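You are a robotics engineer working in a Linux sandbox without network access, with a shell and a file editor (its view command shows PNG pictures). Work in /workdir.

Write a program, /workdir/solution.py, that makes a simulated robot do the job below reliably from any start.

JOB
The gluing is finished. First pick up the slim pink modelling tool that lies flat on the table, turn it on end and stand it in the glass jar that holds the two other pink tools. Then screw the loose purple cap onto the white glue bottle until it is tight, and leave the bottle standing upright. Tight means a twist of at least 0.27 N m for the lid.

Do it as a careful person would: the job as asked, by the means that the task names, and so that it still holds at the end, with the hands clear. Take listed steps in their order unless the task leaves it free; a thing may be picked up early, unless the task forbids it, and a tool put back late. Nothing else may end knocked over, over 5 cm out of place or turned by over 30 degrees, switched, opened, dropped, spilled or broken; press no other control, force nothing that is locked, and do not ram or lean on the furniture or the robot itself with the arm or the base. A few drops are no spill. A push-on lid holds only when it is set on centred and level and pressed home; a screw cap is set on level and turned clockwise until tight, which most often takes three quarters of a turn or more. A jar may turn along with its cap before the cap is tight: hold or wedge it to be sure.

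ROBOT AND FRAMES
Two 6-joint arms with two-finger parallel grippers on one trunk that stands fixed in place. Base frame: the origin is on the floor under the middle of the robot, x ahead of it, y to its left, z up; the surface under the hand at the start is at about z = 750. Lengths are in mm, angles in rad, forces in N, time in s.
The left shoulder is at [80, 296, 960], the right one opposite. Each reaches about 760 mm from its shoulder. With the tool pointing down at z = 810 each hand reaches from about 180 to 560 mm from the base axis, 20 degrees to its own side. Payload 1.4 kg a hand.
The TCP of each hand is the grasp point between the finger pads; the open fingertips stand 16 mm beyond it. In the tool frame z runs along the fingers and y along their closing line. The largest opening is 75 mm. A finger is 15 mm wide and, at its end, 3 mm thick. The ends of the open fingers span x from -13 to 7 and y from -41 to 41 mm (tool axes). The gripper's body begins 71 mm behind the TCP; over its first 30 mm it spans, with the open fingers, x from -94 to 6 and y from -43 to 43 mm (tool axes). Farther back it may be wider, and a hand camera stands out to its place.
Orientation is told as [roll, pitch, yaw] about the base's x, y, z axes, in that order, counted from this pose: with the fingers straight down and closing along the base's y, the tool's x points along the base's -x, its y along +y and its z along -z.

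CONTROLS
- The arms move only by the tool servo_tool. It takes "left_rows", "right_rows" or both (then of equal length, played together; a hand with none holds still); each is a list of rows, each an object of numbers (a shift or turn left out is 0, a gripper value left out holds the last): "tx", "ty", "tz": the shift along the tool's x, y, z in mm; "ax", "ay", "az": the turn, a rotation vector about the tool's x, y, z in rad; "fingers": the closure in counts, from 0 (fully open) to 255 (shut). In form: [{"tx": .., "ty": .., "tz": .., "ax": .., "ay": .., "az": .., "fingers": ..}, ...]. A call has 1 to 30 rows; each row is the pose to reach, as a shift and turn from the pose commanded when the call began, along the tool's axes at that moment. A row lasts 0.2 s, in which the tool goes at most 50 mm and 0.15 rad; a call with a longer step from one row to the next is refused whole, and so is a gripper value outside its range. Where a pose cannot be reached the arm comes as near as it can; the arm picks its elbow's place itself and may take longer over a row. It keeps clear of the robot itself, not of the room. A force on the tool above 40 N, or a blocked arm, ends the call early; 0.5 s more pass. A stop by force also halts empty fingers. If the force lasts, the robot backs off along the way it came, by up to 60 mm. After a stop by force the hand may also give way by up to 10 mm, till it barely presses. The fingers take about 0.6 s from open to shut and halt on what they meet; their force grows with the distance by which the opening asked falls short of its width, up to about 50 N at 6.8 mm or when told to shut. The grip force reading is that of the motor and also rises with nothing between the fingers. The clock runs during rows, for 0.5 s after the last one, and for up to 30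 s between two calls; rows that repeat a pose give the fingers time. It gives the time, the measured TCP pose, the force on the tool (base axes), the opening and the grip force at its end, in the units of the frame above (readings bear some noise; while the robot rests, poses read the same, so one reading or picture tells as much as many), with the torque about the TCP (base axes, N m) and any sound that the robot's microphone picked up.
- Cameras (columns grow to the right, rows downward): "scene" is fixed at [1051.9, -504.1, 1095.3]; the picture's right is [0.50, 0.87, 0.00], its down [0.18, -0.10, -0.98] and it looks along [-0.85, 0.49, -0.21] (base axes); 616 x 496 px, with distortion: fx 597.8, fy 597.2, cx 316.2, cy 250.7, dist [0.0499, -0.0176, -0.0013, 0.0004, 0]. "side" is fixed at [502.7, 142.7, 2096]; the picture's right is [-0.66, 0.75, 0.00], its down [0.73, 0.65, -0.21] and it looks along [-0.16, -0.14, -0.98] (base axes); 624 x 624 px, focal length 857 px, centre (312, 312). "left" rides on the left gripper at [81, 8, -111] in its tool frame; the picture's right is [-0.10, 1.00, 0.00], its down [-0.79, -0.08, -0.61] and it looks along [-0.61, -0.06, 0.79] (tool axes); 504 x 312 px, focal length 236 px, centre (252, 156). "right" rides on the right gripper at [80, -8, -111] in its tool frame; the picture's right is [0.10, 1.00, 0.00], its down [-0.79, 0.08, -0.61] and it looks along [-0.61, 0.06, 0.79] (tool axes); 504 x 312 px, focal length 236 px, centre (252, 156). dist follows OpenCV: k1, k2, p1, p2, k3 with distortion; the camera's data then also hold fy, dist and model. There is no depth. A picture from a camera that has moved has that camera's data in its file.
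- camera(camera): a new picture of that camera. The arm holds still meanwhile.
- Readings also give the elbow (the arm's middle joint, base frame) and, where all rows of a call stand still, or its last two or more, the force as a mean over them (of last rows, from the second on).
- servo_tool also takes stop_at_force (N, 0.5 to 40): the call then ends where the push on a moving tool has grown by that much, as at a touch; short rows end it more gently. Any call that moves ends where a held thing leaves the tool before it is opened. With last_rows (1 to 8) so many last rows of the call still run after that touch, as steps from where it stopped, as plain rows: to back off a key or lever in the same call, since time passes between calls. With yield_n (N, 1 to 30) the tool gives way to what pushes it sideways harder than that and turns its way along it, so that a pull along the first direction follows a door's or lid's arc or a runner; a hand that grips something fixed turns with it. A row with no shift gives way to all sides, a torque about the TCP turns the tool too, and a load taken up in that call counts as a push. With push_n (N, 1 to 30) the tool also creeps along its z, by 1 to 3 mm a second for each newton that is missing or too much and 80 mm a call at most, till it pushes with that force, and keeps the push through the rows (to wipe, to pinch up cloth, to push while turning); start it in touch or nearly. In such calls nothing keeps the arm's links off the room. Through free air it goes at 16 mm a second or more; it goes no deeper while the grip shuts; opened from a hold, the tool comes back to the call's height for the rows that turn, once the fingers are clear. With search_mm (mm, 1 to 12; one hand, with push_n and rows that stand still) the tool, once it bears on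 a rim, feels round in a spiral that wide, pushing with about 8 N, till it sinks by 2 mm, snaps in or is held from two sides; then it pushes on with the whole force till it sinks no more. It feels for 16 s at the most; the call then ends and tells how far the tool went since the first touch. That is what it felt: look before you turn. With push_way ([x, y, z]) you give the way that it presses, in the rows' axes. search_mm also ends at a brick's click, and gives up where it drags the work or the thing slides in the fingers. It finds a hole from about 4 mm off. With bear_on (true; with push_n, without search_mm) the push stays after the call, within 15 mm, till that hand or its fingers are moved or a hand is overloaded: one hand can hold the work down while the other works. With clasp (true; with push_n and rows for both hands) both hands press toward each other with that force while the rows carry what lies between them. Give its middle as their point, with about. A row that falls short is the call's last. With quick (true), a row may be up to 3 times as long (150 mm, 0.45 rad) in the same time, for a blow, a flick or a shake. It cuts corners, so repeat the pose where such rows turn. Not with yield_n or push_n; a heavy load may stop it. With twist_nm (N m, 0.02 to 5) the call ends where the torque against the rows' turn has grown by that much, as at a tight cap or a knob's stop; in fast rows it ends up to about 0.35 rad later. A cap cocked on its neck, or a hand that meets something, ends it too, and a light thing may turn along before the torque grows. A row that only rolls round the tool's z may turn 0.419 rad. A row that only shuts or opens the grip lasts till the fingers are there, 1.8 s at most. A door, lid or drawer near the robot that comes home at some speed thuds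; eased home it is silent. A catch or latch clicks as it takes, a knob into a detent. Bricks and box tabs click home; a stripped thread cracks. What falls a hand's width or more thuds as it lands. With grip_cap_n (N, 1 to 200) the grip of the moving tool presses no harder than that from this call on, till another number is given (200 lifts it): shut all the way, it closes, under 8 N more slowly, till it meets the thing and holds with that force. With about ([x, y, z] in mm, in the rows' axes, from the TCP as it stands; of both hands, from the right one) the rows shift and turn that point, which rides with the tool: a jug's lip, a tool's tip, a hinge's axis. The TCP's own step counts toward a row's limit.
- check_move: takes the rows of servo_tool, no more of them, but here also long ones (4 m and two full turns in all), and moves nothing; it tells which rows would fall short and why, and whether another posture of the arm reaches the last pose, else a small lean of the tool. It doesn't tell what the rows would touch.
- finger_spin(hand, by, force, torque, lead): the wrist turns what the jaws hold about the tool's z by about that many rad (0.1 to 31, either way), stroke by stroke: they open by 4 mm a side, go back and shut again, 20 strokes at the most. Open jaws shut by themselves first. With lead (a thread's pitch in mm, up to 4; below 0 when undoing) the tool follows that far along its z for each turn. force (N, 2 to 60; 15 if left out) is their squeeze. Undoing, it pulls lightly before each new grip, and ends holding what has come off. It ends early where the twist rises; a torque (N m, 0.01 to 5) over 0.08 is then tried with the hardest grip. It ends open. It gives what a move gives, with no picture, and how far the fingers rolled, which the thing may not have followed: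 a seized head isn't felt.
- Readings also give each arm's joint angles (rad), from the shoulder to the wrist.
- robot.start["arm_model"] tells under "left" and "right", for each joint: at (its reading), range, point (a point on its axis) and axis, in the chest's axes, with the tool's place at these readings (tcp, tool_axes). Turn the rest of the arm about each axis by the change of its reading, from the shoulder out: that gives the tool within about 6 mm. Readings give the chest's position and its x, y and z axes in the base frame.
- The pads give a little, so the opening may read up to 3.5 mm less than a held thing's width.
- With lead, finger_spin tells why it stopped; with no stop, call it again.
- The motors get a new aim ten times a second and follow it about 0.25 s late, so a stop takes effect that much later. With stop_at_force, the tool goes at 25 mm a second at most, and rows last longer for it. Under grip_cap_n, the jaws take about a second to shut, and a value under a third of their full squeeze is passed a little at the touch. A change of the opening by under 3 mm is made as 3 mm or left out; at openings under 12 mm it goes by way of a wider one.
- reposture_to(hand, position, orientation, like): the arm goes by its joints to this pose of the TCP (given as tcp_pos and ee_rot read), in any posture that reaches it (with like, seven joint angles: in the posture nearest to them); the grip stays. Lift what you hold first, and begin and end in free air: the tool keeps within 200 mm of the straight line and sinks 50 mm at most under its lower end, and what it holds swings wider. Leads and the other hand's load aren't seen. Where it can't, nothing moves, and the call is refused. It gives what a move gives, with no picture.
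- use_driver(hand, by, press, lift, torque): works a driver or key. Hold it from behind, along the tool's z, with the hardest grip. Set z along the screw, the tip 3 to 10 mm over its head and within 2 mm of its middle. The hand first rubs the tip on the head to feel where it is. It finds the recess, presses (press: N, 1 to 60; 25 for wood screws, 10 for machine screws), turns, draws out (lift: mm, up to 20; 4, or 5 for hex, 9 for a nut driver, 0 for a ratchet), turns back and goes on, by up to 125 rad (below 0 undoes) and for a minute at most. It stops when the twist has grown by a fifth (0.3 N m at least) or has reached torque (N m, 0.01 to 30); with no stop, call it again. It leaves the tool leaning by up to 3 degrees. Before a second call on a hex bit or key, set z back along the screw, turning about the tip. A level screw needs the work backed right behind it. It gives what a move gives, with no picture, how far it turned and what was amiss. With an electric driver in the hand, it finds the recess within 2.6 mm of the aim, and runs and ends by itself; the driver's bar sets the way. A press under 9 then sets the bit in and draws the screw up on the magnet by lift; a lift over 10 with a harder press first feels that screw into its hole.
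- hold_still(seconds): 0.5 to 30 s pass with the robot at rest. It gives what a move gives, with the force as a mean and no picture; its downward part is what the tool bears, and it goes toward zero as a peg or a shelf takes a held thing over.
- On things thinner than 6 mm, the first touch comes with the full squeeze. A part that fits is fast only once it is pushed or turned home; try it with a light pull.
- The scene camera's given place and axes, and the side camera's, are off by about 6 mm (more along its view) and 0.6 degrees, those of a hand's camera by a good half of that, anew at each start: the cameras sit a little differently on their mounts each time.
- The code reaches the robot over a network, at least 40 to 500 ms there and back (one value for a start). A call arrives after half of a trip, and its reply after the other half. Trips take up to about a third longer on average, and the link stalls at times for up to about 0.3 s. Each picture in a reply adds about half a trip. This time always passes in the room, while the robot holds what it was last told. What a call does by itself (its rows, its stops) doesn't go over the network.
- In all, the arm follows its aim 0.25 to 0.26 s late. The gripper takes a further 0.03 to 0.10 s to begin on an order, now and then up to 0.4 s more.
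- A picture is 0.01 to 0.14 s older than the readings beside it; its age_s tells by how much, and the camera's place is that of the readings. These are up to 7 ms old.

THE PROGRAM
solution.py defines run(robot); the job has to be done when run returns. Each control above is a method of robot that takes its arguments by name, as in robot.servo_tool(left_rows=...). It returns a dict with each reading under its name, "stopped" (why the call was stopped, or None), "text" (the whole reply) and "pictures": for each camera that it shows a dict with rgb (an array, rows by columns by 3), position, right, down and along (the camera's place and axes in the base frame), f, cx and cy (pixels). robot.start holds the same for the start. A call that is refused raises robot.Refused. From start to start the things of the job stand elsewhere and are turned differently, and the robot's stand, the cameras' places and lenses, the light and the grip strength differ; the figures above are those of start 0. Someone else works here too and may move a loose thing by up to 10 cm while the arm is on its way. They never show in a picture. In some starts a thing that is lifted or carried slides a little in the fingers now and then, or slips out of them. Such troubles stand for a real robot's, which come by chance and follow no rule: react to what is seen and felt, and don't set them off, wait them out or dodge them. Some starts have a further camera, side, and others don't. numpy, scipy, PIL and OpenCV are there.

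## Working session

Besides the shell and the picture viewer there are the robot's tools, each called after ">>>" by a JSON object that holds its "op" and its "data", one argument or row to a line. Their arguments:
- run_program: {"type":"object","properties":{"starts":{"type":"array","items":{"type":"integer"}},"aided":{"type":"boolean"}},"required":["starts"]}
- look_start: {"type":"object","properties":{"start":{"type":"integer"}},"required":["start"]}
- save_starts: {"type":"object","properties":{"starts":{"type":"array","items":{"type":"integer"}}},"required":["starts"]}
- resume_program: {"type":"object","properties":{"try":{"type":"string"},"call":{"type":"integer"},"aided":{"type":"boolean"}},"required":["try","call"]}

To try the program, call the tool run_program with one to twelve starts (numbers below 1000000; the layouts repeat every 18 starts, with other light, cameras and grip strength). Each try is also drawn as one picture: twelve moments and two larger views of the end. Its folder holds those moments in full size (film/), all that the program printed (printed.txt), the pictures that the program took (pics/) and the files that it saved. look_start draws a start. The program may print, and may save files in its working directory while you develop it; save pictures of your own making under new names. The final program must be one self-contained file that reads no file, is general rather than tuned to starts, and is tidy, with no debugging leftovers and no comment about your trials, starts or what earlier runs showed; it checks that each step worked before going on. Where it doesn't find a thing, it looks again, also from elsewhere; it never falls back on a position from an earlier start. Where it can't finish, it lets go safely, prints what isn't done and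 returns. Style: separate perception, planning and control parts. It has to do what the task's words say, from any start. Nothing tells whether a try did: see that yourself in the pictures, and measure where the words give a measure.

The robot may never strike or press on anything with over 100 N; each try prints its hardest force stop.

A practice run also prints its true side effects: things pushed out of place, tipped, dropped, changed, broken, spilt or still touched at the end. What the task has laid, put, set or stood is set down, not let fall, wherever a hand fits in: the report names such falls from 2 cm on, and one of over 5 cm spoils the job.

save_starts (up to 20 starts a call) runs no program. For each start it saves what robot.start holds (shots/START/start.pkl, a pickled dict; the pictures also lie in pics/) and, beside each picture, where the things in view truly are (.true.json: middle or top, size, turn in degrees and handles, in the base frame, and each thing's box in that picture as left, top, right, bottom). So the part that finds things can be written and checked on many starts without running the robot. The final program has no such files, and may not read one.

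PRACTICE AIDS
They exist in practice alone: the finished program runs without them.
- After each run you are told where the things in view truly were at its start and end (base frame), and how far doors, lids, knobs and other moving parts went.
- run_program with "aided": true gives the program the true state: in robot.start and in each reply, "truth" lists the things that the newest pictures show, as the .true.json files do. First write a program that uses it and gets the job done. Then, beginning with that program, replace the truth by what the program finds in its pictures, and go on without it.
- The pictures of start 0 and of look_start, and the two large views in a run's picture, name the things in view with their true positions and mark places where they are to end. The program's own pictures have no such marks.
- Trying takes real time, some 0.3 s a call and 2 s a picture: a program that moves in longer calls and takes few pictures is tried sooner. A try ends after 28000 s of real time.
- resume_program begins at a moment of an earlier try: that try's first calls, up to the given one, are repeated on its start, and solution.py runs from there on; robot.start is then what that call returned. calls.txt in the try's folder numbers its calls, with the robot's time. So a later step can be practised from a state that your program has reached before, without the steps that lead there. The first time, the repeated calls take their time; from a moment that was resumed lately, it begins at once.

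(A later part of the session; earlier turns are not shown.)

View /workdir/v/a.png

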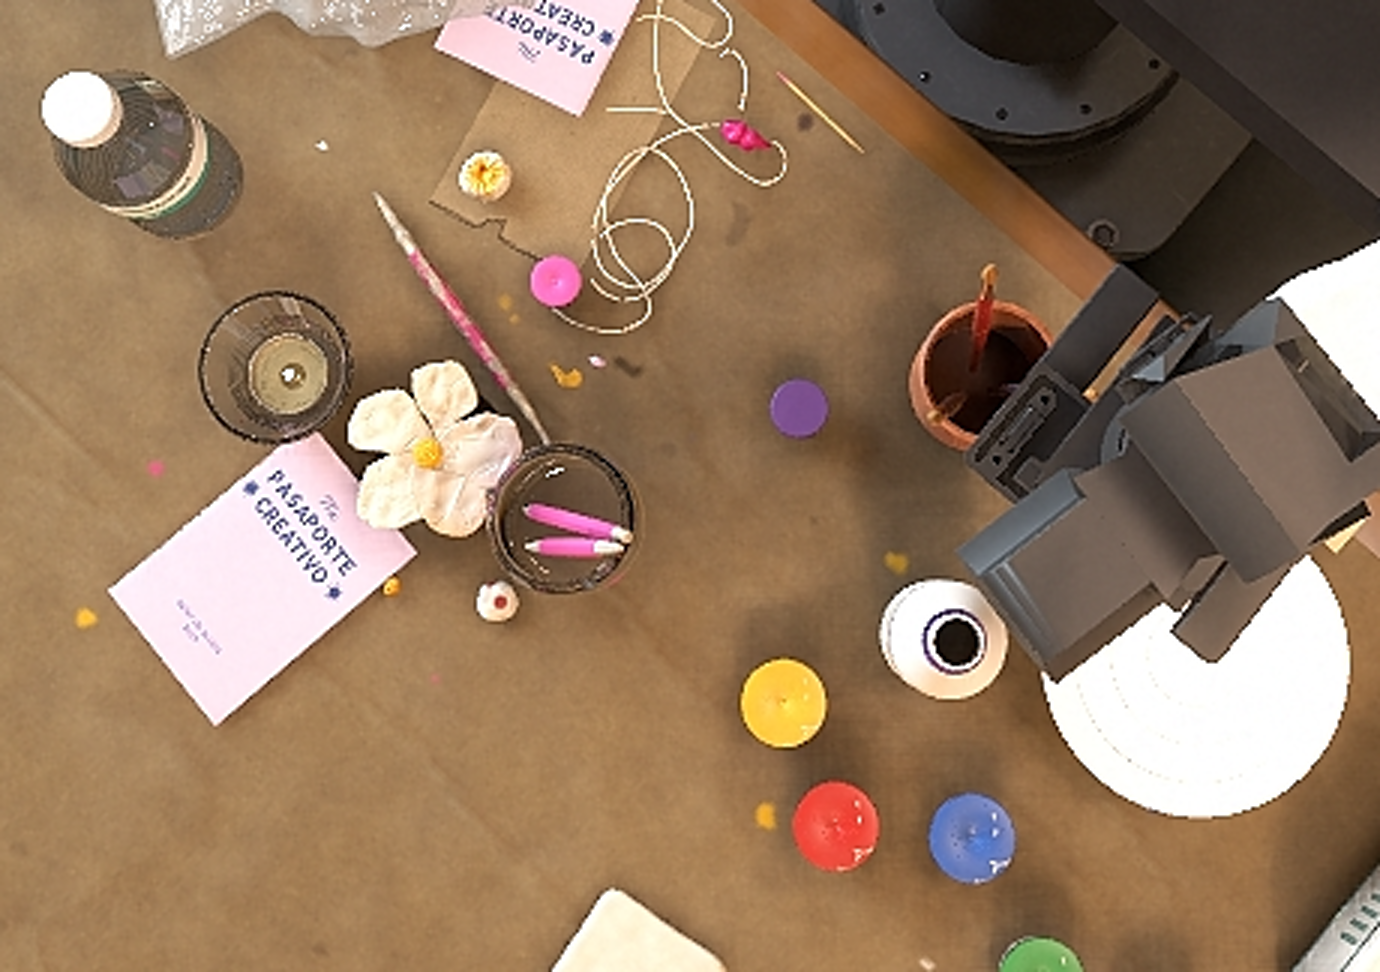

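View /workdir/v/b.png

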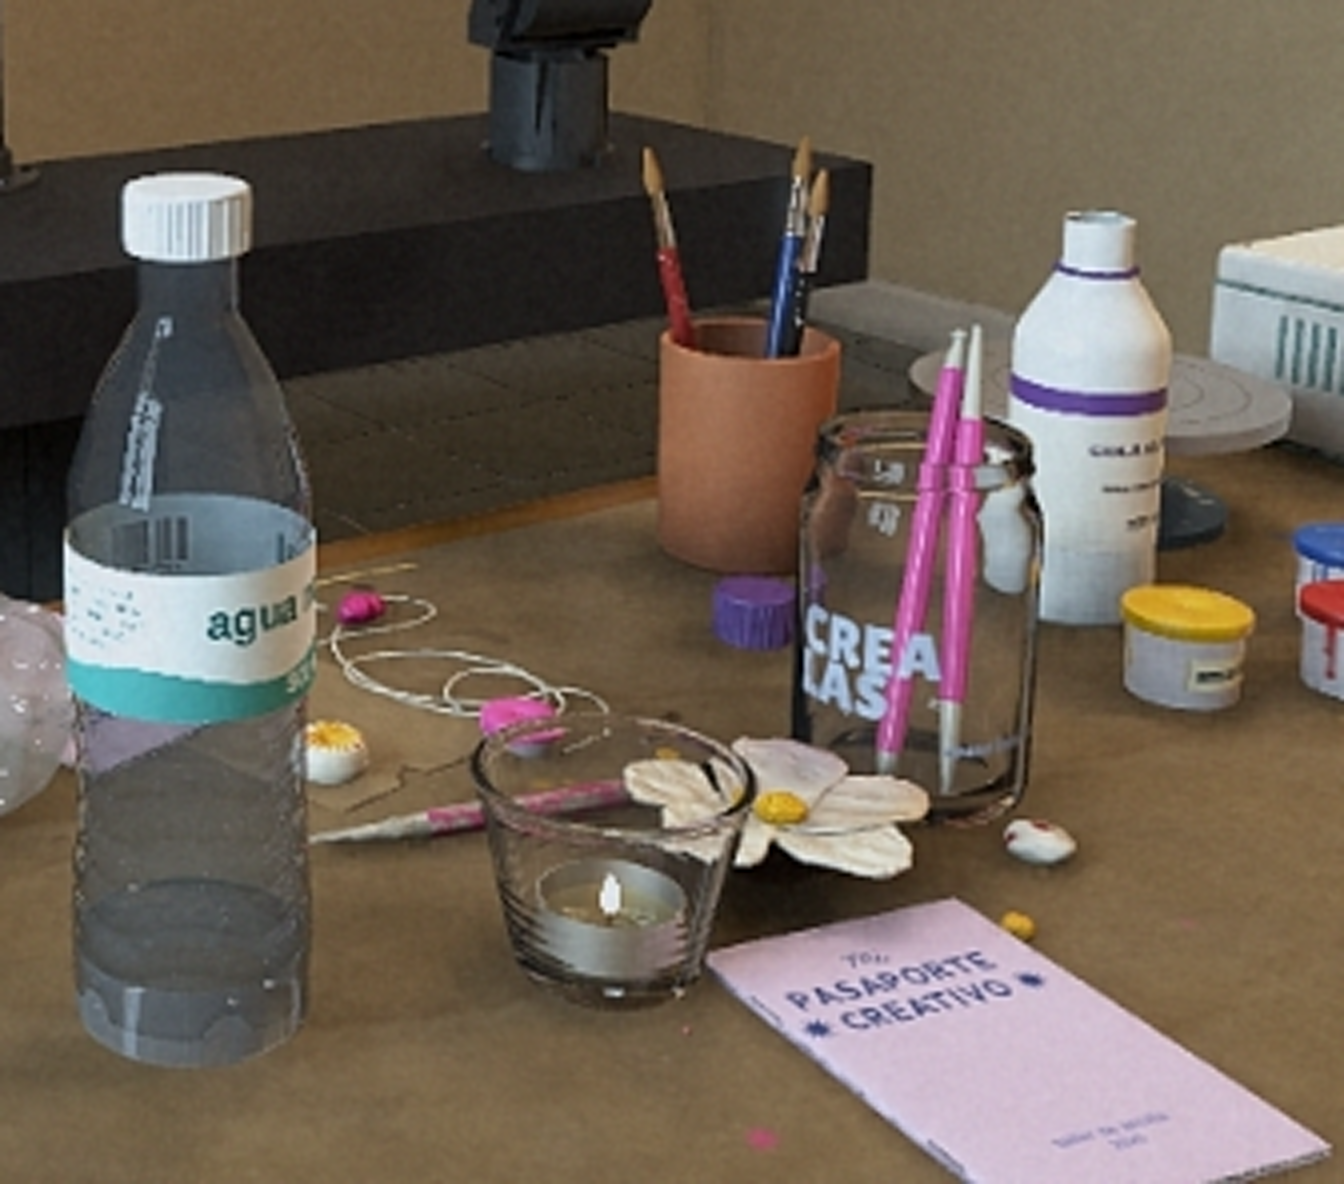

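View /workdir/v/c.png

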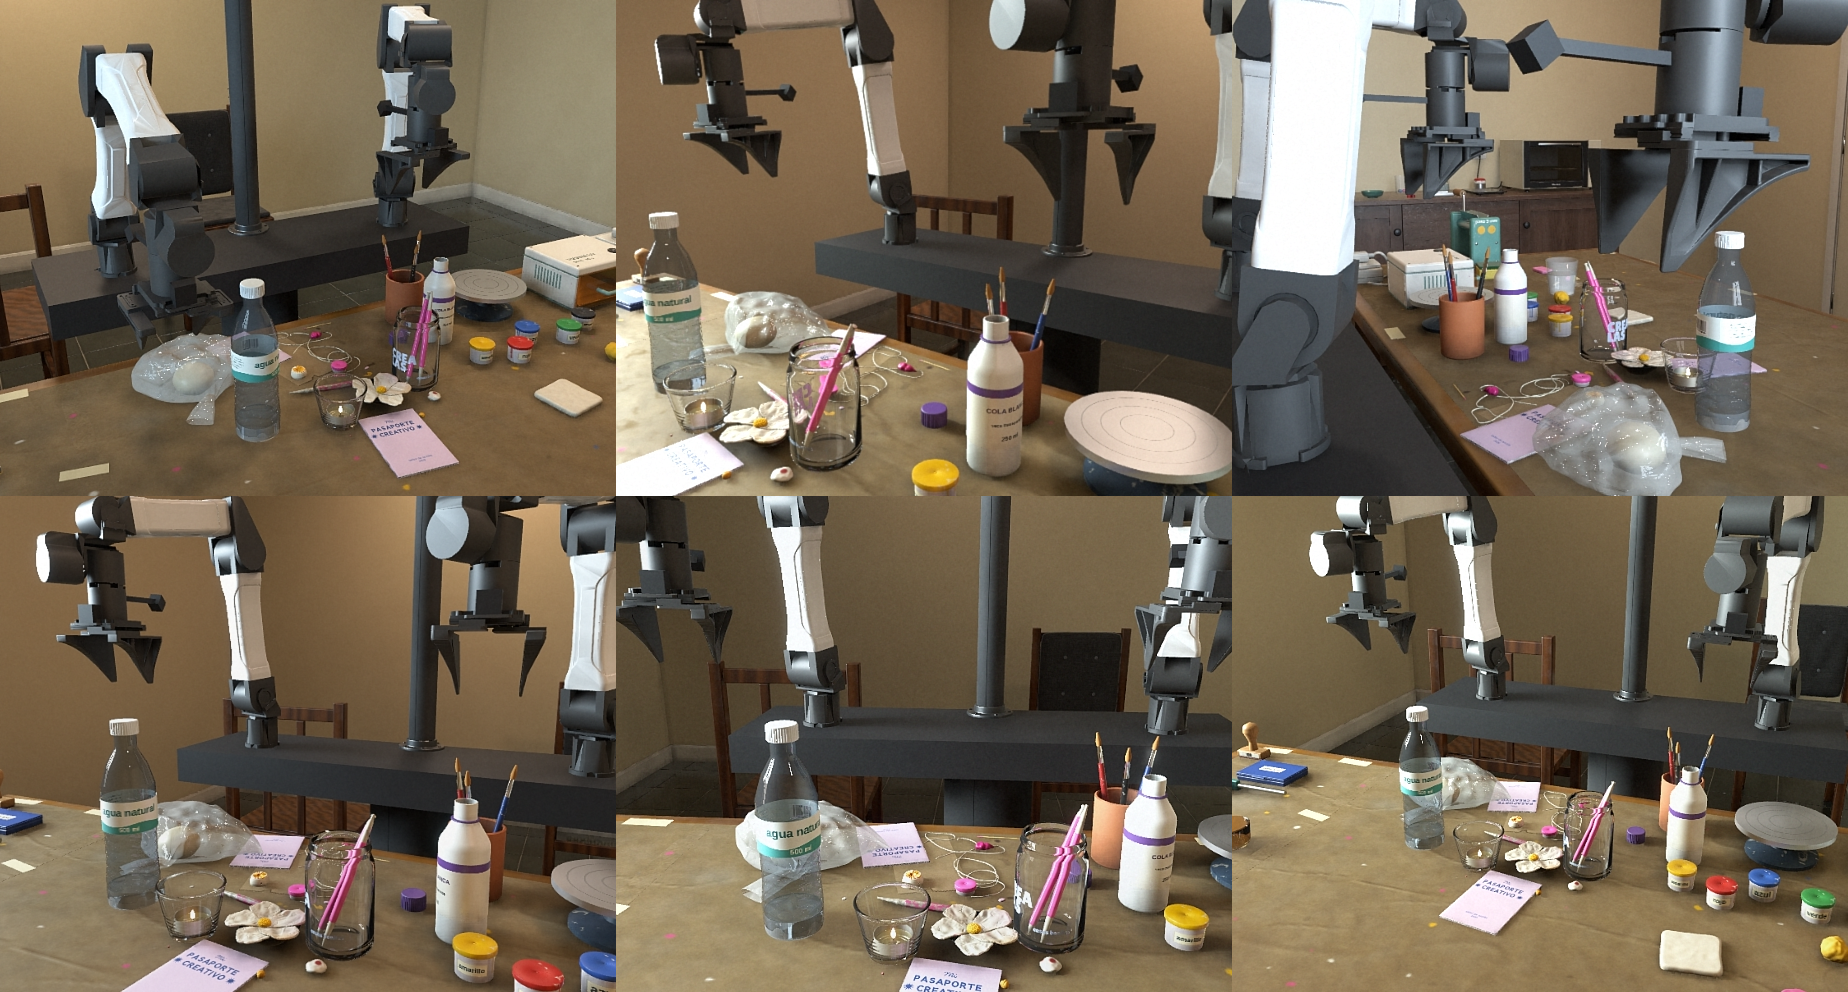

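>>> {"op": "save_starts", "data": {
  "starts": [18,19,20,21,22,23,24,25,26,27,28,29,30,31,32,33,34,35]
}}

```text
shots/18: start.pkl, pics/000_scene.true.json, pics/000_right.true.json, pics/000_left.true.json, pics/000_side.true.json
shots/19: start.pkl, pics/000_scene.true.json, pics/000_right.true.json, pics/000_left.true.json, pics/000_side.true.json
shots/20: start.pkl, pics/000_scene.true.json, pics/000_right.true.json, pics/000_left.true.json, pics/000_side.true.json
shots/21: start.pkl, pics/000_scene.true.json, pics/000_right.true.json, pics/000_left.true.json, pics/000_side.true.json
shots/22: start.pkl, pics/000_scene.true.json, pics/000_right.true.json, pics/000_left.true.json, pics/000_side.true.json
shots/23: start.pkl, pics/000_scene.true.json, pics/000_right.true.json, pics/000_left.true.json, pics/000_side.true.json
shots/24: start.pkl, pics/000_scene.true.json, pics/000_right.true.json, pics/000_left.true.json, pics/000_side.true.json
shots/25: start.pkl, pics/000_scene.true.json, pics/000_right.true.json, pics/000_left.true.json, pics/000_side.true.json
shots/26: start.pkl, pics/000_scene.true.json, pics/000_right.true.json, pics/000_left.true.json, pics/000_side.true.json
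shots/27: start.pkl, pics/000_scene.true.json, pics/000_right.true.json, pics/000_left.true.json, pics/000_side.true.json
shots/28: start.pkl, pics/000_scene.true.json, pics/000_right.true.json, pics/000_left.true.json, pics/000_side.true.json
shots/29: start.pkl, pics/000_scene.true.json, pics/000_right.true.json, pics/000_left.true.json, pics/000_side.true.json
shots/30: start.pkl, pics/000_scene.true.json, pics/000_right.true.json, pics/000_left.true.json, pics/000_side.true.json
shots/31: start.pkl, pics/000_scene.true.json, pics/000_right.true.json, pics/000_left.true.json, pics/000_side.true.json
shots/32: start.pkl, pics/000_scene.true.json, pics/000_right.true.json, pics/000_left.true.json, pics/000_side.true.json
shots/33: start.pkl, pics/000_scene.true.json, pics/000_right.true.json, pics/000_left.true.json, pics/000_side.true.json
shots/34: start.pkl, pics/000_scene.true.json, pics/000_right.true.json, pics/000_left.true.json, pics/000_side.true.json
shots/35: start.pkl, pics/000_scene.true.json, pics/000_right.true.json, pics/000_left.true.json, pics/000_side.true.json
```

```bash
cd /workdir; cat > mont.py <<'E'
import pickle,cv2,numpy as np,sys
def load(s): return pickle.load(open(f'shots/{s}/start.pkl','rb'))
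ims=[load(s)['pictures']['left']['rgb'] for s in range(0,12)]
cv2.imwrite('v/c.png',np.vstack([np.hstack(ims[i:i+3]) for i in (0,3,6,9)])[...,::-1])
for s in range(36):
    d=load(s); print(s,[(c,p['rgb'].shape[:2],round(p['f'],1),'dist' in p) for c,p in d['pictures'].items()], d['pictures']['scene']['position'])
E
python3 mont.py
```

```text
0 [('scene', (496, 616), 597.8, True), ('right', (312, 504), 235.6, False), ('left', (312, 504), 235.6, False), ('side', (624, 624), 857.2, False)] [1051.9 -504.1 1095.3]
1 [('scene', (496, 616), 675.4, True), ('right', (312, 504), 235.6, False), ('left', (312, 504), 235.6, False), ('side', (624, 624), 857.2, False)] [1254.6 -517.4 1313.7]
2 [('scene', (496, 616), 656.1, True), ('right', (312, 504), 235.6, False), ('left', (312, 504), 235.6, False), ('side', (624, 624), 857.2, False)] [ 862.9 -681.2 1246.5]
3 [('scene', (496, 616), 582.9, True), ('right', (312, 504), 235.6, False), ('left', (312, 504), 235.6, False), ('side', (624, 624), 832.9, False)] [ 916.4  441.4 1091.3]
4 [('scene', (496, 616), 639.8, True), ('right', (312, 504), 235.6, False), ('left', (312, 504), 235.6, False), ('side', (624, 624), 857.2, False)] [ 924.1 -608.1 1133.4]
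5 [('scene', (496, 616), 675.4, True), ('right', (312, 504), 235.6, False), ('left', (312, 504), 235.6, False), ('side', (624, 624), 857.2, False)] [1353.5 -648.9 1381.8]
6 [('scene', (496, 616), 675.4, True), ('right', (312, 504), 235.6, False), ('left', (312, 504), 235.6, False), ('side', (624, 624), 857.2, False)] [  39.3 -808.1 1083.2]
7 [('scene', (496, 616), 675.4, True), ('right', (312, 504), 235.6, False), ('left', (312, 504), 235.6, False), ('side', (624, 624), 857.2, False)] [  91.1 -857.3 1136.6]
8 [('scene', (496, 616), 675.4, True), ('right', (312, 504), 235.6, False), ('left', (312, 504), 235.6, False), ('side', (624, 624), 857.2, False)] [  39.6 -805.1 1100.2]
9 [('scene', (496, 616), 583.8, True), ('right', (312, 504), 235.6, False), ('left', (312, 504), 235.6, False), ('side', (624, 624), 857.2, False)] [1043.7 -442.9 1217.6]
10 [('scene', (496, 616), 574.6, True), ('right', (312, 504), 235.6, False), ('left', (312, 504), 235.6, False), ('side', (624, 624), 857.2, False)] [1133.4 -331.1 1251.1]
11 [('scene', (496, 616), 582.7, True), ('right', (312, 504), 235.6, False), ('left', (312, 504), 235.6, False), ('side', (624, 624), 857.2, False)] [1068.8  275.  1070.7]
12 [('scene', (496, 616), 675.4, True), ('right', (312, 504), 235.6, False), ('left', (312, 504), 235.6, False), ('side', (624, 624), 857.2, False)] [ -23.4 -778.9 1073.7]
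13 [('scene', (496, 616), 617.3, True), ('right', (312, 504), 235.6, False), ('left', (312, 504), 235.6, False), ('side', (624, 624), 857.2, False)] [1141.1   -9.9 1129.2]
14 [('scene', (496, 616), 675.4, True), ('right', (312, 504), 235.6, False), ('left', (312, 504), 235.6, False), ('side', (624, 624), 857.2, False)] [1406.9  297.  1285.4]
15 [('scene', (496, 616), 623.0, True), ('right', (312, 504), 235.6, False), ('left', (312, 504), 235.6, False), ('side', (624, 624), 857.2, False)] [ 964.8 -595.2 1240.5]
16 [('scene', (496, 616), 657.1, True), ('right', (312, 504), 235.6, False), ('left', (312, 504), 235.6, False), ('side', (624, 624), 857.2, False)] [ 876.1 -678.7 1171. ]
17 [('scene', (496, 616), 675.4, True), ('right', (312, 504), 235.6, False), ('left', (312, 504), 235.6, False), ('side', (624, 624), 857.2, False)] [  65.6 -839.9 1145.8]
18 [('scene', (496, 616), 573.3, True), ('right', (312, 504), 235.6, False), ('left', (312, 504), 235.6, False), ('side', (624, 624), 846.6, False)] [1034.3 -443.8 1259.5]
19 [('scene', (496, 616), 622.9, True), ('right', (312, 504), 235.6, False), ('left', (312, 504), 235.6, False), ('side', (624, 624), 576.6, False)] [ 922.3 -508.4 1241.3]
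20 [('scene', (496, 616), 675.4, True), ('right', (312, 504), 235.6, False), ('left', (312, 504), 235.6, False), ('side', (624, 624), 857.2, False)] [ -98.9 -733.4 1083.3]
21 [('scene', (496, 616), 675.4, True), ('right', (312, 504), 235.6, False), ('left', (312, 504), 235.6, False), ('side', (624, 624), 857.2, False)] [1434.1  174.8 1257.8]
22 [('scene', (496, 616), 675.4, True), ('right', (312, 504), 235.6, False), ('left', (312, 504), 235.6, False), ('side', (624, 624), 857.2, False)] [1250.7 -727.  1242.2]
23 [('scene', (496, 616), 675.4, True), ('right', (312, 504), 235.6, False), ('left', (312, 504), 235.6, False), ('side', (624, 624), 857.2, False)] [1532.4  -49.8 1254.4]
24 [('scene', (496, 616), 584.1, True), ('right', (312, 504), 235.6, False), ('left', (312, 504), 235.6, False), ('side', (624, 624), 857.2, False)] [1113.9 -248.4 1222.5]
25 [('scene', (496, 616), 598.6, True), ('right', (312, 504), 235.6, False), ('left', (312, 504), 235.6, False), ('side', (624, 624), 857.2, False)] [ 976.4 -592.6 1214.9]
26 [('scene', (496, 616), 605.2, True), ('right', (312, 504), 235.6, False), ('left', (312, 504), 235.6, False), ('side', (624, 624), 468.7, False)] [1040.1  389.  1078.7]
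27 [('scene', (496, 616), 675.4, True), ('right', (312, 504), 235.6, False), ('left', (312, 504), 235.6, False), ('side', (624, 624), 857.2, False)] [1903.7  -61.8 1258.7]
28 [('scene', (496, 616), 675.4, True), ('right', (312, 504), 235.6, False), ('left', (312, 504), 235.6, False), ('side', (624, 624), 857.2, False)] [  52.1 -780.9 1156.3]
29 [('scene', (496, 616), 675.4, True), ('right', (312, 504), 235.6, False), ('left', (312, 504), 235.6, False), ('side', (624, 624), 857.2, False)] [  99.  -812.5 1124.3]
30 [('scene', (496, 616), 597.8, True), ('right', (312, 504), 235.6, False), ('left', (312, 504), 235.6, False), ('side', (624, 624), 857.2, False)] [1081.   216.9 1092.1]
31 [('scene', (496, 616), 675.4, True), ('right', (312, 504), 235.6, False), ('left', (312, 504), 235.6, False), ('side', (624, 624), 857.2, False)] [  94.1 -806.3 1149.7]
32 [('scene', (496, 616), 675.4, True), ('right', (312, 504), 235.6, False), ('left', (312, 504), 235.6, False), ('side', (624, 624), 857.2, False)] [1242.3 -699.6 1410.1]
33 [('scene', (496, 616), 631.6, True), ('right', (312, 504), 235.6, False), ('left', (312, 504), 235.6, False), ('side', (624, 624), 857.2, False)] [1073.4 -503.3 1075.3]
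34 [('scene', (496, 616), 596.4, True), ('right', (312, 504), 235.6, False), ('left', (312, 504), 235.6, False), ('side', (624, 624), 857.2, False)] [1077.7 -440.9 1118.1]
35 [('scene', (496, 616), 675.4, True), ('right', (312, 504), 235.6, False), ('left', (312, 504), 235.6, False), ('side', (624, 624), 857.2, False)] [ -272.6 -1042.6  1216.6]
```

View /workdir/v/c.png

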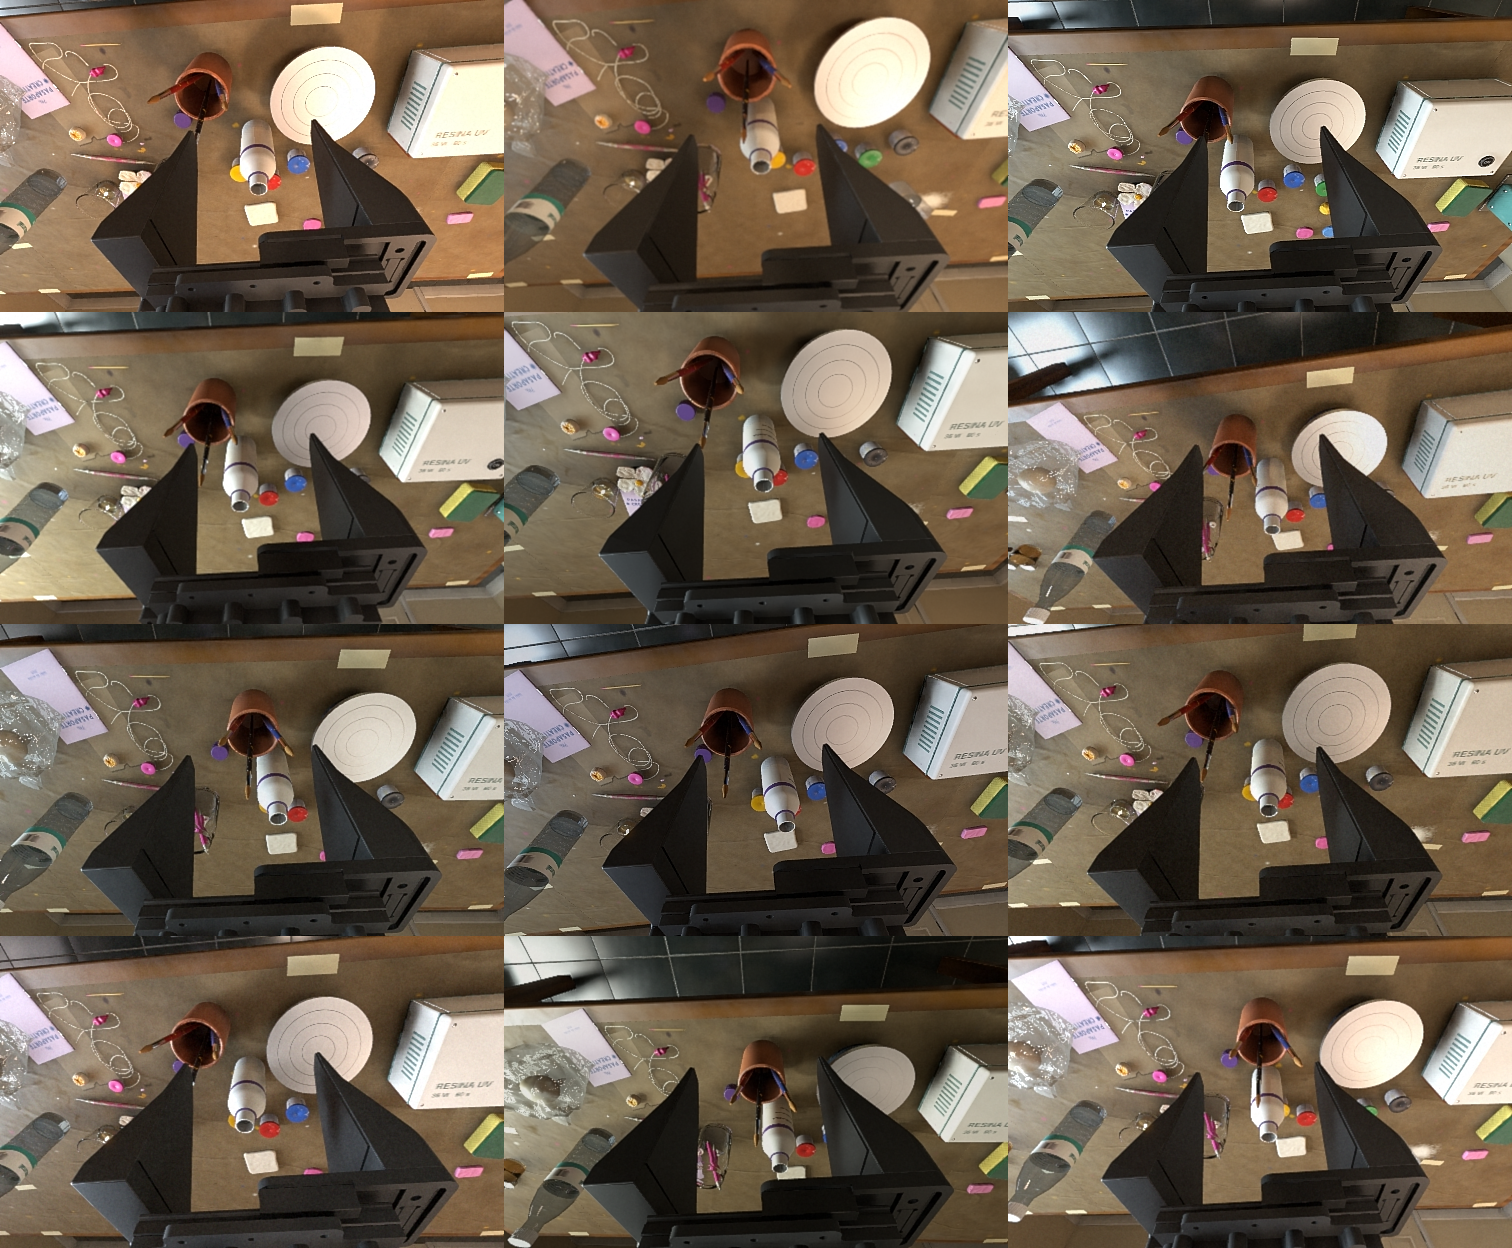

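```bash
cd /workdir; cat > lib.py <<'E'
import pickle,cv2,numpy as np,json
from scipy.spatial.transform import Rotation as Rot
np.set_printoptions(precision=3,suppress=True,linewidth=170)
def load(s): return pickle.load(open(f'/workdir/shots/{s}/start.pkl','rb'))
R0=np.diag([-1.,1,-1])
def toolR(rpy): return Rot.from_euler('xyz',rpy).as_matrix()@R0
def camR(p): return np.array([p['right'],p['down'],p['along']]).T
def project(p,X):
    X=np.atleast_2d(np.array(X,float)); c=(X-p['position'])@camR(p)
    x=c[:,0]/c[:,2];y=c[:,1]/c[:,2]
    if 'dist' in p:
        k1,k2,p1,p2,k3=p['dist']; r=x*x+y*y; g=1+k1*r+k2*r*r+k3*r**3
        x,y=x*g+2*p1*x*y+p2*(r+2*x*x),y*g+p1*(r+2*y*y)+2*p2*x*y
    return np.c_[p['f']*x+p['cx'],p.get('fy',p['f'])*y+p['cy']]
def truth(s):
    th={}
    for c in ['scene','side','left','right']:
        try: j=json.load(open(f'/workdir/shots/{s}/pics/000_{c}.true.json'))
        except: continue
        for t in j['things']:
            th[(t['name'],tuple(t.get('centre',t.get('top'))))]=t
    return th
E
cat > a1.py <<'E'
from lib import *
for s in range(10):
    d=load(s)
    for h in ('left','right'):
        R=toolR(d[h+'_ee_rot']);p=d['pictures'][h]
        print(s,h,R.T@(p['position']-d[h+'_tcp_pos']),R.T@p['along'],R.T@p['right'])
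print(toolR(load(0)['right_ee_rot']), load(0)['arm_model']['right']['tool_axes'])
allth={}
for s in range(36):
    th=truth(s); jar=[np.array(k[1]) for k in th if k[0]=='tool jar'][0]; off=jar-[540,61,756]
    for k,t in th.items():
        allth.setdefault((k[0],tuple(np.array(k[1])-off)),t)
for k in sorted(allth): print(k[0],np.array(k[1]),allth[k].get('size'),allth[k].get('yaw'),allth[k].get('tilt'),allth[k].get('foot_top_z'))
E
python3 a1.py
```

```text
0 left [  80.698    7.671 -109.618] [-0.608 -0.059  0.792] [-0.096  0.995 -0.   ]
0 right [  80.282   -8.799 -111.244] [-0.608  0.06   0.792] [ 0.098  0.995 -0.   ]
1 left [  80.301    7.322 -108.906] [-0.611 -0.059  0.79 ] [-0.098  0.995 -0.001]
1 right [  79.623   -7.244 -111.298] [-0.611  0.061  0.789] [ 0.096  0.995 -0.002]
2 left [  79.835    7.6   -109.562] [-0.609 -0.059  0.791] [-0.097  0.995 -0.   ]
2 right [  80.012   -6.793 -111.067] [-0.61  0.06  0.79] [ 0.097  0.995 -0.001]
3 left [  79.973    7.437 -109.212] [-0.61  -0.059  0.79 ] [-0.099  0.995 -0.001]
3 right [  80.123   -7.012 -111.175] [-0.609  0.059  0.791] [ 0.096  0.995 -0.   ]
4 left [  80.273    7.246 -109.106] [-0.61  -0.057  0.791] [-0.096  0.995 -0.002]
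4 right [  79.275   -7.43  -111.231] [-0.61   0.061  0.79 ] [ 0.099  0.995 -0.001]
5 left [  80.751    8.44  -109.972] [-0.608 -0.06   0.792] [-0.097  0.995  0.001]
5 right [  80.872   -8.334 -111.022] [-0.608  0.058  0.792] [0.098 0.995 0.002]
6 left [  79.492    7.892 -109.578] [-0.61  -0.061  0.79 ] [-0.098  0.995  0.001]
6 right [  80.046   -6.76  -111.245] [-0.611  0.06   0.789] [0.098 0.995 0.   ]
7 left [  79.802    7.679 -109.736] [-0.609 -0.057  0.791] [-0.097  0.995 -0.003]
7 right [  80.477   -6.933 -111.036] [-0.609  0.061  0.791] [ 0.098  0.995 -0.001]
8 left [  79.8      8.336 -109.161] [-0.609 -0.06   0.791] [-0.097  0.995  0.001]
8 right [  81.505   -7.079 -111.224] [-0.61  0.06  0.79] [ 0.097  0.995 -0.   ]
9 left [  80.875    8.094 -109.538] [-0.61 -0.06  0.79] [-0.096  0.995  0.001]
9 right [  80.592   -8.842 -110.948] [-0.611  0.059  0.79 ] [0.098 0.995 0.002]
[[-1.    -0.002 -0.014]
 [-0.002  1.    -0.005]
 [ 0.014 -0.005 -1.   ]] [[-0.9999, -0.0012, 0.0137], [-0.0013, 1.0, -0.0051], [-0.0137, -0.0052, -0.9999]]
ball modelling tool [537.  66. 825.] [150.0, 9.0, 8.0] 116.0 69 [754.0, 896.0]
banding wheel [385. 335. 770.] [110.0, 110.0, 40.0] 90.0 0 [750.0, 790.0]
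banding wheel plate [385. 335. 800.] None None None None
blue paint pot [522. 312. 765.] [38.0, 36.0, 31.0] 90.0 0 [750.0, 781.0]
blue paint pot lid [522. 312. 779.] [42.0, 42.0, 5.0] 90.0 0 [777.0, 782.0]
brush cup [350. 170. 795.] [70.0, 68.0, 90.0] 90.0 0 [750.0, 840.0]
candle glass [580. -98. 780.] [76.0, 76.0, 60.0] 90.0 0 [750.0, 810.0]
clear plastic bag [ 402. -232.  770.] None None None None
glue bottle [438. 228. 826.] [54.0, 54.0, 153.0] 142.0 0 [750.0, 903.0]
glue bottle [442. 178. 826.] [54.0, 54.0, 153.0] 93.0 0 [750.0, 903.0]
glue bottle [442. 218. 826.] [54.0, 54.0, 153.0] 6.0 0 [750.0, 903.0]
glue bottle [444. 202. 826.] [54.0, 54.0, 153.0] 167.0 0 [750.0, 903.0]
glue bottle [448. 207. 826.] [54.0, 54.0, 153.0] 158.0 0 [750.0, 903.0]
glue bottle [450. 210. 826.] [54.0, 54.0, 153.0] -79.0 0 [750.0, 903.0]
glue bottle [453. 205. 826.] [54.0, 54.0, 153.0] 92.0 0 [750.0, 903.0]
glue bottle [455. 218. 826.] [54.0, 54.0, 153.0] 157.0 0 [750.0, 903.0]
glue bottle [458. 177. 826.] [54.0, 54.0, 153.0] 138.0 0 [750.0, 903.0]
glue bottle [459. 195. 826.] [54.0, 54.0, 153.0] -123.0 0 [750.0, 903.0]
glue bottle [460. 193. 826.] [54.0, 54.0, 153.0] -124.0 0 [750.0, 903.0]
glue bottle [460. 236. 826.] [54.0, 54.0, 153.0] 96.0 0 [750.0, 903.0]
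glue bottle [461. 190. 826.] [54.0, 54.0, 153.0] -36.0 0 [750.0, 903.0]
glue bottle [461. 234. 826.] [54.0, 54.0, 153.0] 177.0 0 [750.0, 903.0]
glue bottle [462. 191. 826.] [54.0, 54.0, 153.0] -135.0 0 [750.0, 903.0]
glue bottle [465. 227. 826.] [54.0, 54.0, 153.0] -121.0 0 [750.0, 903.0]
glue bottle [468. 175. 826.] [54.0, 54.0, 153.0] 18.0 0 [750.0, 903.0]
glue bottle [473. 234. 826.] [54.0, 54.0, 153.0] -178.0 0 [750.0, 903.0]
ink pad lid [ 402. -625.  764.] None None None None
lid [420. 110. 759.] [30.0, 30.0, 18.0] 90.0 0 [750.0, 768.0]
lid [ 545. -210.  969.] [31.0, 31.0, 16.0] 130.0 0 [961.0, 977.0]
magenta clay pendant [331.  -5. 755.] [28.0, 14.0, 10.0] 108.0 0 [750.0, 761.0]
paint brush [333. 151. 838.] [8.0, 8.0, 166.0] 91.0 168 [755.0, 920.0]
paint brush [334. 150. 838.] [8.0, 8.0, 166.0] 91.0 168 [755.0, 920.0]
paint brush [334. 151. 838.] [8.0, 8.0, 166.0] 91.0 168 [755.0, 920.0]
paint brush [341. 194. 837.] [8.0, 8.0, 166.0] 90.0 168 [755.0, 920.0]
paint brush [375. 166. 837.] [8.0, 8.0, 166.0] 90.0 168 [755.0, 920.0]
paint brush [376. 165. 837.] [8.0, 8.0, 166.0] 90.0 168 [755.0, 920.0]
paint brush [376. 166. 837.] [8.0, 8.0, 166.0] 90.0 168 [755.0, 920.0]
pendant cord [320. -48. 751.] None None None None
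pendant cord end [308. -31. 751.] None None None None
pink booklet [ 330. -138.  751.] [88.0, 131.0, 2.0] -74.0 0 [750.0, 753.0]
pink booklet cover [ 330. -139.  753.] None None None None
red paint pot lid [562. 258. 779.] [42.0, 42.0, 5.0] 90.0 0 [777.0, 782.0]
spoon modelling tool [501. -53. 754.] [163.0, 9.0, 8.0] 78.0 0 [750.0, 758.0]
sunflower bead [438. -94. 757.] [26.0, 26.0, 13.0] 114.0 0 [750.0, 763.0]
tool jar [540.  61. 756.] [50.0, 50.0] 111.0 None None
toothpick [295.  15. 751.] [64.0, 2.0, 2.0] 88.0 0 [750.0, 752.0]
torn brown paper [381. -84. 750.] None None None None
water bottle [ 545. -210.  862.] [64.0, 64.0, 224.0] 130.0 0 [750.0, 974.0]
white clay ball [ 397. -256.  772.] None None None None
yellow paint pot [535. 200. 765.] [38.0, 36.0, 31.0] 90.0 0 [750.0, 781.0]
yellow paint pot lid [535. 200. 779.] [42.0, 42.0, 5.0] 90.0 0 [777.0, 782.0]
```

```bash
cd /workdir; cat > kin.py <<'E'
from lib import *
IDX=[0,1,3,4,5,6]
class Arm:
    def __init__(s,start,h):
        m=start['arm_model'][h]; c=np.array(start['chest position'])
        s.q0=np.array(m['at'])[IDX]; s.lim=np.array(m['range'])[IDX]
        s.pt=np.array(m['point'])[IDX]+c; s.ax=np.array(m['axis'])[IDX]; s.ax/=np.linalg.norm(s.ax,axis=1)[:,None]
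        s.p0=np.array(m['tcp'])+c; s.R0=Rot.from_matrix(np.array(m['tool_axes']).T).as_matrix()
    def fk(s,q,full=False):
        R=np.eye(3);t=np.zeros(3);P=[];A=[]
        for i in range(6):
            P.append(R@s.pt[i]+t);A.append(R@s.ax[i])
            Ri=Rot.from_rotvec(s.ax[i]*(q[i]-s.q0[i])).as_matrix()
            t=R@(s.pt[i]-Ri@s.pt[i])+t;R=R@Ri
        if full: return R@s.p0+t,R@s.R0,np.array(P),np.array(A)
        return R@s.p0+t,R@s.R0
    def ik(s,p,R,q=None):
        q=s.q0.copy() if q is None else np.array(q,float)
        for i in range(80):
            pp,RR,P,A=s.fk(q,True)
            e=np.r_[p-pp,200*Rot.from_matrix(R@RR.T).as_rotvec()]
            if np.linalg.norm(e)<.05: break
            J=np.vstack([np.cross(A,pp-P).T,200*A.T])
            dq=np.linalg.solve(J.T@J+30*np.eye(6),J.T@e)
            dq*=min(1,.3/np.abs(dq).max())
            q=np.clip(q+dq,s.lim[:,0],s.lim[:,1])
        return q,np.linalg.norm(e)
E
cat > solution.py <<'E'
import numpy as np, pickle, time
from scipy.spatial.transform import Rotation as Rot
R0=np.diag([-1.,1,-1])
def toolR(rpy): return Rot.from_euler('xyz',rpy).as_matrix()@R0
LOG=[]
def run(robot):
    st={'last':robot.start}
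    cmd={h:(np.array(robot.start[h+'_tcp_pos']),toolR(robot.start[h+'_ee_rot'])) for h in('left','right')}
    LOG.append(('start',None,robot.start))
    def go(h,p,rpy,f=None,step=25,hold=2):
        p0,Ra=cmd[h];Rb=toolR(rpy);p=np.array(p,float)
        d=Ra.T@(p-p0);w=Rot.from_matrix(Ra.T@Rb).as_rotvec()
        n=int(max(1,np.ceil(np.linalg.norm(d)/step),np.ceil(np.linalg.norm(w)/.1)))
        rows=[]
        for i in list(range(1,n+1))+[n]*hold:
            a=i/n;r=dict(zip(('tx','ty','tz','ax','ay','az'),map(float,np.r_[d*a,w*a])))
            if f is not None:r['fingers']=f
            rows.append(r)
        r=robot.servo_tool(**{h+'_rows':rows});cmd[h]=(p,Rb)
        print(h,p,rpy,'->',np.round(np.array(r[h+'_tcp_pos'])-p,1),np.round(np.array(r[h+'_ee_rot'])-rpy,3),r[h+'_wrist_force'],r[h+'_torque'],r['stopped'],r['time'],list(r['pictures']))
        LOG.append(('go',(h,p,rpy),r));st['last']=r
        return r
    def pic(c):
        r=robot.camera(camera=c);LOG.append(('pic',c,r));return r
    r=go('left',[250,330,1030],[0,0,0]);print(r['text'])
    r=pic('left');print(r['text']);print(r.keys())
    pic('side');pic('scene')
    for p,rpy in [([330,-200,1030],[0,0,0]),([380,-80,1000],[0,0,0.3]),([400,-50,900],[0,0,.3]),([420,-60,860],[0,0,1.36]),([420,-60,860],[0,0,-.5]),([400,-30,930],[0,-.5,0.6]),([420,0,960],[0,-1.0,0.8]),([420,0,960],[0,-1.5,0.8]),([400,-100,1040],[0,-1.0,0.3]),([300,-350,1030],[0,0,0])]:
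        go('right',p,rpy);pic('right');pic('scene');pic('side')
    for p,rpy in [([380,200,1020],[0,0,0]),([420,200,980],[0,0,0]),([420,200,980],[0,0,-1.2]),([420,200,980],[0,0,.8]),([420,60,980],[0,0,-.6]),([420,60,980],[0,0,0])]:
        go('left',p,rpy);pic('left');pic('scene');pic('side')
    for f in (60,120,180,255):
        r=go('left',[420,60,980],[0,0,0],f);print(r['left_finger_gap'],r['left_finger_force']);pic('left')
    pickle.dump(LOG,open('log.pkl','wb'))
E
```

```text
(no output)
```

>>> {"op": "run_program", "data": {
  "starts": [0],
  "aided": true
}}

```text
start 0: the program ran to its end; ended at 62 s after 76 calls; force stops 0; side effects: none; picture: runs/003_start0/film.png
truly, at the start (base frame, mm): spoon modelling tool middle [501.0, -53.0, 754.0], turned 78.0 degrees; tool jar top [540.0, 61.0, 756.0], turned 111.0 degrees; glue bottle middle [460.0, 236.0, 826.0], turned 96.0 degrees; paint brush middle [341.0, 194.0, 837.0], turned 90.0 degrees; paint brush middle [334.0, 150.0, 838.0], turned 91.0 degrees; paint brush middle [376.0, 165.0, 837.0], turned 90.0 degrees; brush cup middle [350.0, 170.0, 795.0], turned 90.0 degrees; banding wheel plate middle [385.0, 335.0, 800.0], turned to -0.0 degrees (shut 0.0, open 360.0); banding wheel middle [385.0, 335.0, 770.0], turned 90.0 degrees; clear plastic bag middle [402.0, -232.0, 770.0]; white clay ball middle [397.0, -256.0, 772.0]; lid middle [420.0, 110.0, 759.0], turned 90.0 degrees; lid middle [545.0, -210.0, 969.0], turned 130.0 degrees; blue paint pot lid middle [522.0, 312.0, 779.0], turned 90.0 degrees; yellow paint pot lid middle [535.0, 200.0, 779.0], turned 90.0 degrees; blue paint pot middle [522.0, 312.0, 765.0], turned 90.0 degrees
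truly, at the end (base frame, mm): spoon modelling tool middle [501.0, -53.0, 754.0], turned 78.0 degrees; tool jar top [540.0, 61.0, 756.0], turned 111.0 degrees; glue bottle middle [460.0, 236.0, 826.0], turned 96.0 degrees; paint brush middle [376.0, 165.0, 837.0], turned 90.0 degrees; paint brush middle [334.0, 150.0, 838.0], turned 91.0 degrees; paint brush middle [341.0, 194.0, 837.0], turned 90.0 degrees; brush cup middle [350.0, 170.0, 795.0], turned 90.0 degrees; ball modelling tool middle [537.0, 66.0, 825.0], turned 116.0 degrees; cone modelling tool middle [547.0, 73.0, 826.0], turned 129.0 degrees; lid middle [420.0, 110.0, 759.0], turned 90.0 degrees; glass tool jar middle [540.0, 61.0, 809.0], turned 111.0 degrees; yellow paint pot lid middle [535.0, 200.0, 779.0], turned 90.0 degrees; short white cord middle [417.0, -5.0, 751.0]; white cord middle [405.0, -17.0, 751.0]; magenta clay pendant middle [331.0, -5.0, 755.0], turned 108.0 degrees; small paint pot lid middle [454.0, -29.0, 760.0], turned 90.0 degrees
truly, parts that move: banding wheel plate turns from 0 (shut) to 360 (open) degrees: -0 at the start, -0 to -0 on the way, -0 at the end; ink pad lid turns from 0 (shut) to 175 (open) degrees: -0 at the start, -0 to -0 on the way, -0 at the end; pink booklet cover turns from 0 (shut) to 178 (open) degrees: -0 at the start, -0 to -0 on the way, -0 at the end
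 0, 0.3] -> [-19.8 -67.1  15.7] [ 0.021 -0.056 -0.183] [-4.3, -3.4, -4.1] [0.16, -0.34, -0.02] None 7.1 []
right [400. -50. 900.] [0, 0, 0.3] -> [-21.9 -77.   22.7] [ 0.009 -0.016 -0.18 ] [0.6, -0.9, 1.5] [0.01, 0.05, -0.01] None 9.6 []
right [420. -60. 860.] [0, 0, 1.36] -> [-25.3 -77.3  18.8] [-0.007 -0.01  -0.189] [1.9, 0.5, 0.5] [0.01, 0.03, -0.04] None 13.3 []
right [420. -60. 860.] [0, 0, -0.5] -> [-27.7 -77.7  11.7] [-0.005  0.003 -0.167] [4.7, 2.6, -0.6] [-0.03, 0.03, 0.01] None 18.7 []
right [400. -30. 930.] [0, -0.5, 0.6] -> [-21.4 -76.1  12.5] [-0.004  0.008 -0.181] [2.5, 1.4, 1.0] [-0.02, -0.01, -0.04] None 22.6 []
right [420.   0. 960.] [0, -1.0, 0.8] -> [-16.7 -79.3  14.1] [-0.005  0.005 -0.177] [1.7, 2.6, 0.6] [-0.03, 0.1, -0.02] None 25.4 []
right [420.   0. 960.] [0, -1.5, 0.8] -> [-15.4 -77.3  19.6] [-0.189 -0.009  0.008] [-1.9, 1.2, 2.3] [-0.06, 0.0, -0.05] None 27.9 []
right [ 400. -100. 1040.] [0, -1.0, 0.3] -> [-33.8 -71.4  14.9] [ 0.01  -0.009 -0.174] [-2.5, -0.6, -2.9] [0.02, -0.01, 0.02] None 31.1 []
right [ 300. -350. 1030.] [0, 0, 0] -> [-67.2 -40.3  12.4] [ 0.012 -0.077 -0.155] [-0.7, 1.9, -1.6] [0.02, -0.04, -0.06] None 34.4 []
left [ 380.  200. 1020.] [0, 0, 0] -> [-20.7  16.8   0.7] [-0.003 -0.009 -0.003] [-4.4, 1.5, -3.7] [-0.02, -0.02, 0.0] None 37.1 []
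left [420. 200. 980.] [0, 0, 0] -> [-23.   16.7   3.5] [-0.002 -0.003  0.002] [-5.5, 0.2, -0.9] [-0.01, 0.04, 0.03] None 39.3 []
left [420. 200. 980.] [0, 0, -1.2] -> [-16.2  18.4  -2.2] [-0.007  0.005  0.008] [4.3, -0.8, 0.9] [0.03, 0.02, 0.03] None 43.2 []
left [420. 200. 980.] [0, 0, 0.8] -> [-17.7  15.9  -2.4] [ 0.007  0.004 -0.009] [3.4, -0.9, 0.4] [0.01, 0.03, -0.04] None 48.8 []
left [420.  60. 980.] [0, 0, -0.6] -> [-18.9  50.6   0.4] [-0.005 -0.018  0.31 ] [-5.5, 3.5, -2.2] [0.0, -0.05, 0.07] None 52.3 []
left [420.  60. 980.] [0, 0, 0] -> [-17.9  47.8  -5.8] [0.    0.001 0.288] [4.9, -1.9, 2.1] [0.0, -0.01, -0.04] None 55.0 []
left [420.  60. 980.] [0, 0, 0] -> [-18.   48.   -5.7] [0.    0.003 0.29 ] [5.2, -3.1, 1.4] [0.01, -0.02, -0.06] None 57.0 []
57.1 0.0
left [420.  60. 980.] [0, 0, 0] -> [-18.8  48.   -6. ] [0.002 0.003 0.29 ] [-0.5, -1.2, -0.6] [-0.03, -0.02, 0.0] None 58.6 []
40.0 0.0
left [420.  60. 980.] [0, 0, 0] -> [-17.9  48.3  -5.8] [-0.003  0.     0.292] [5.6, -3.0, 2.0] [0.01, 0.01, -0.05] None 60.2 []
22.0 0.1
left [420.  60. 980.] [0, 0, 0] -> [-18.1  48.1  -5.8] [-0.003  0.     0.293] [0.0, -1.8, -0.1] [-0.01, -0.02, -0.06] None 61.8 []
0.0 38.8
```

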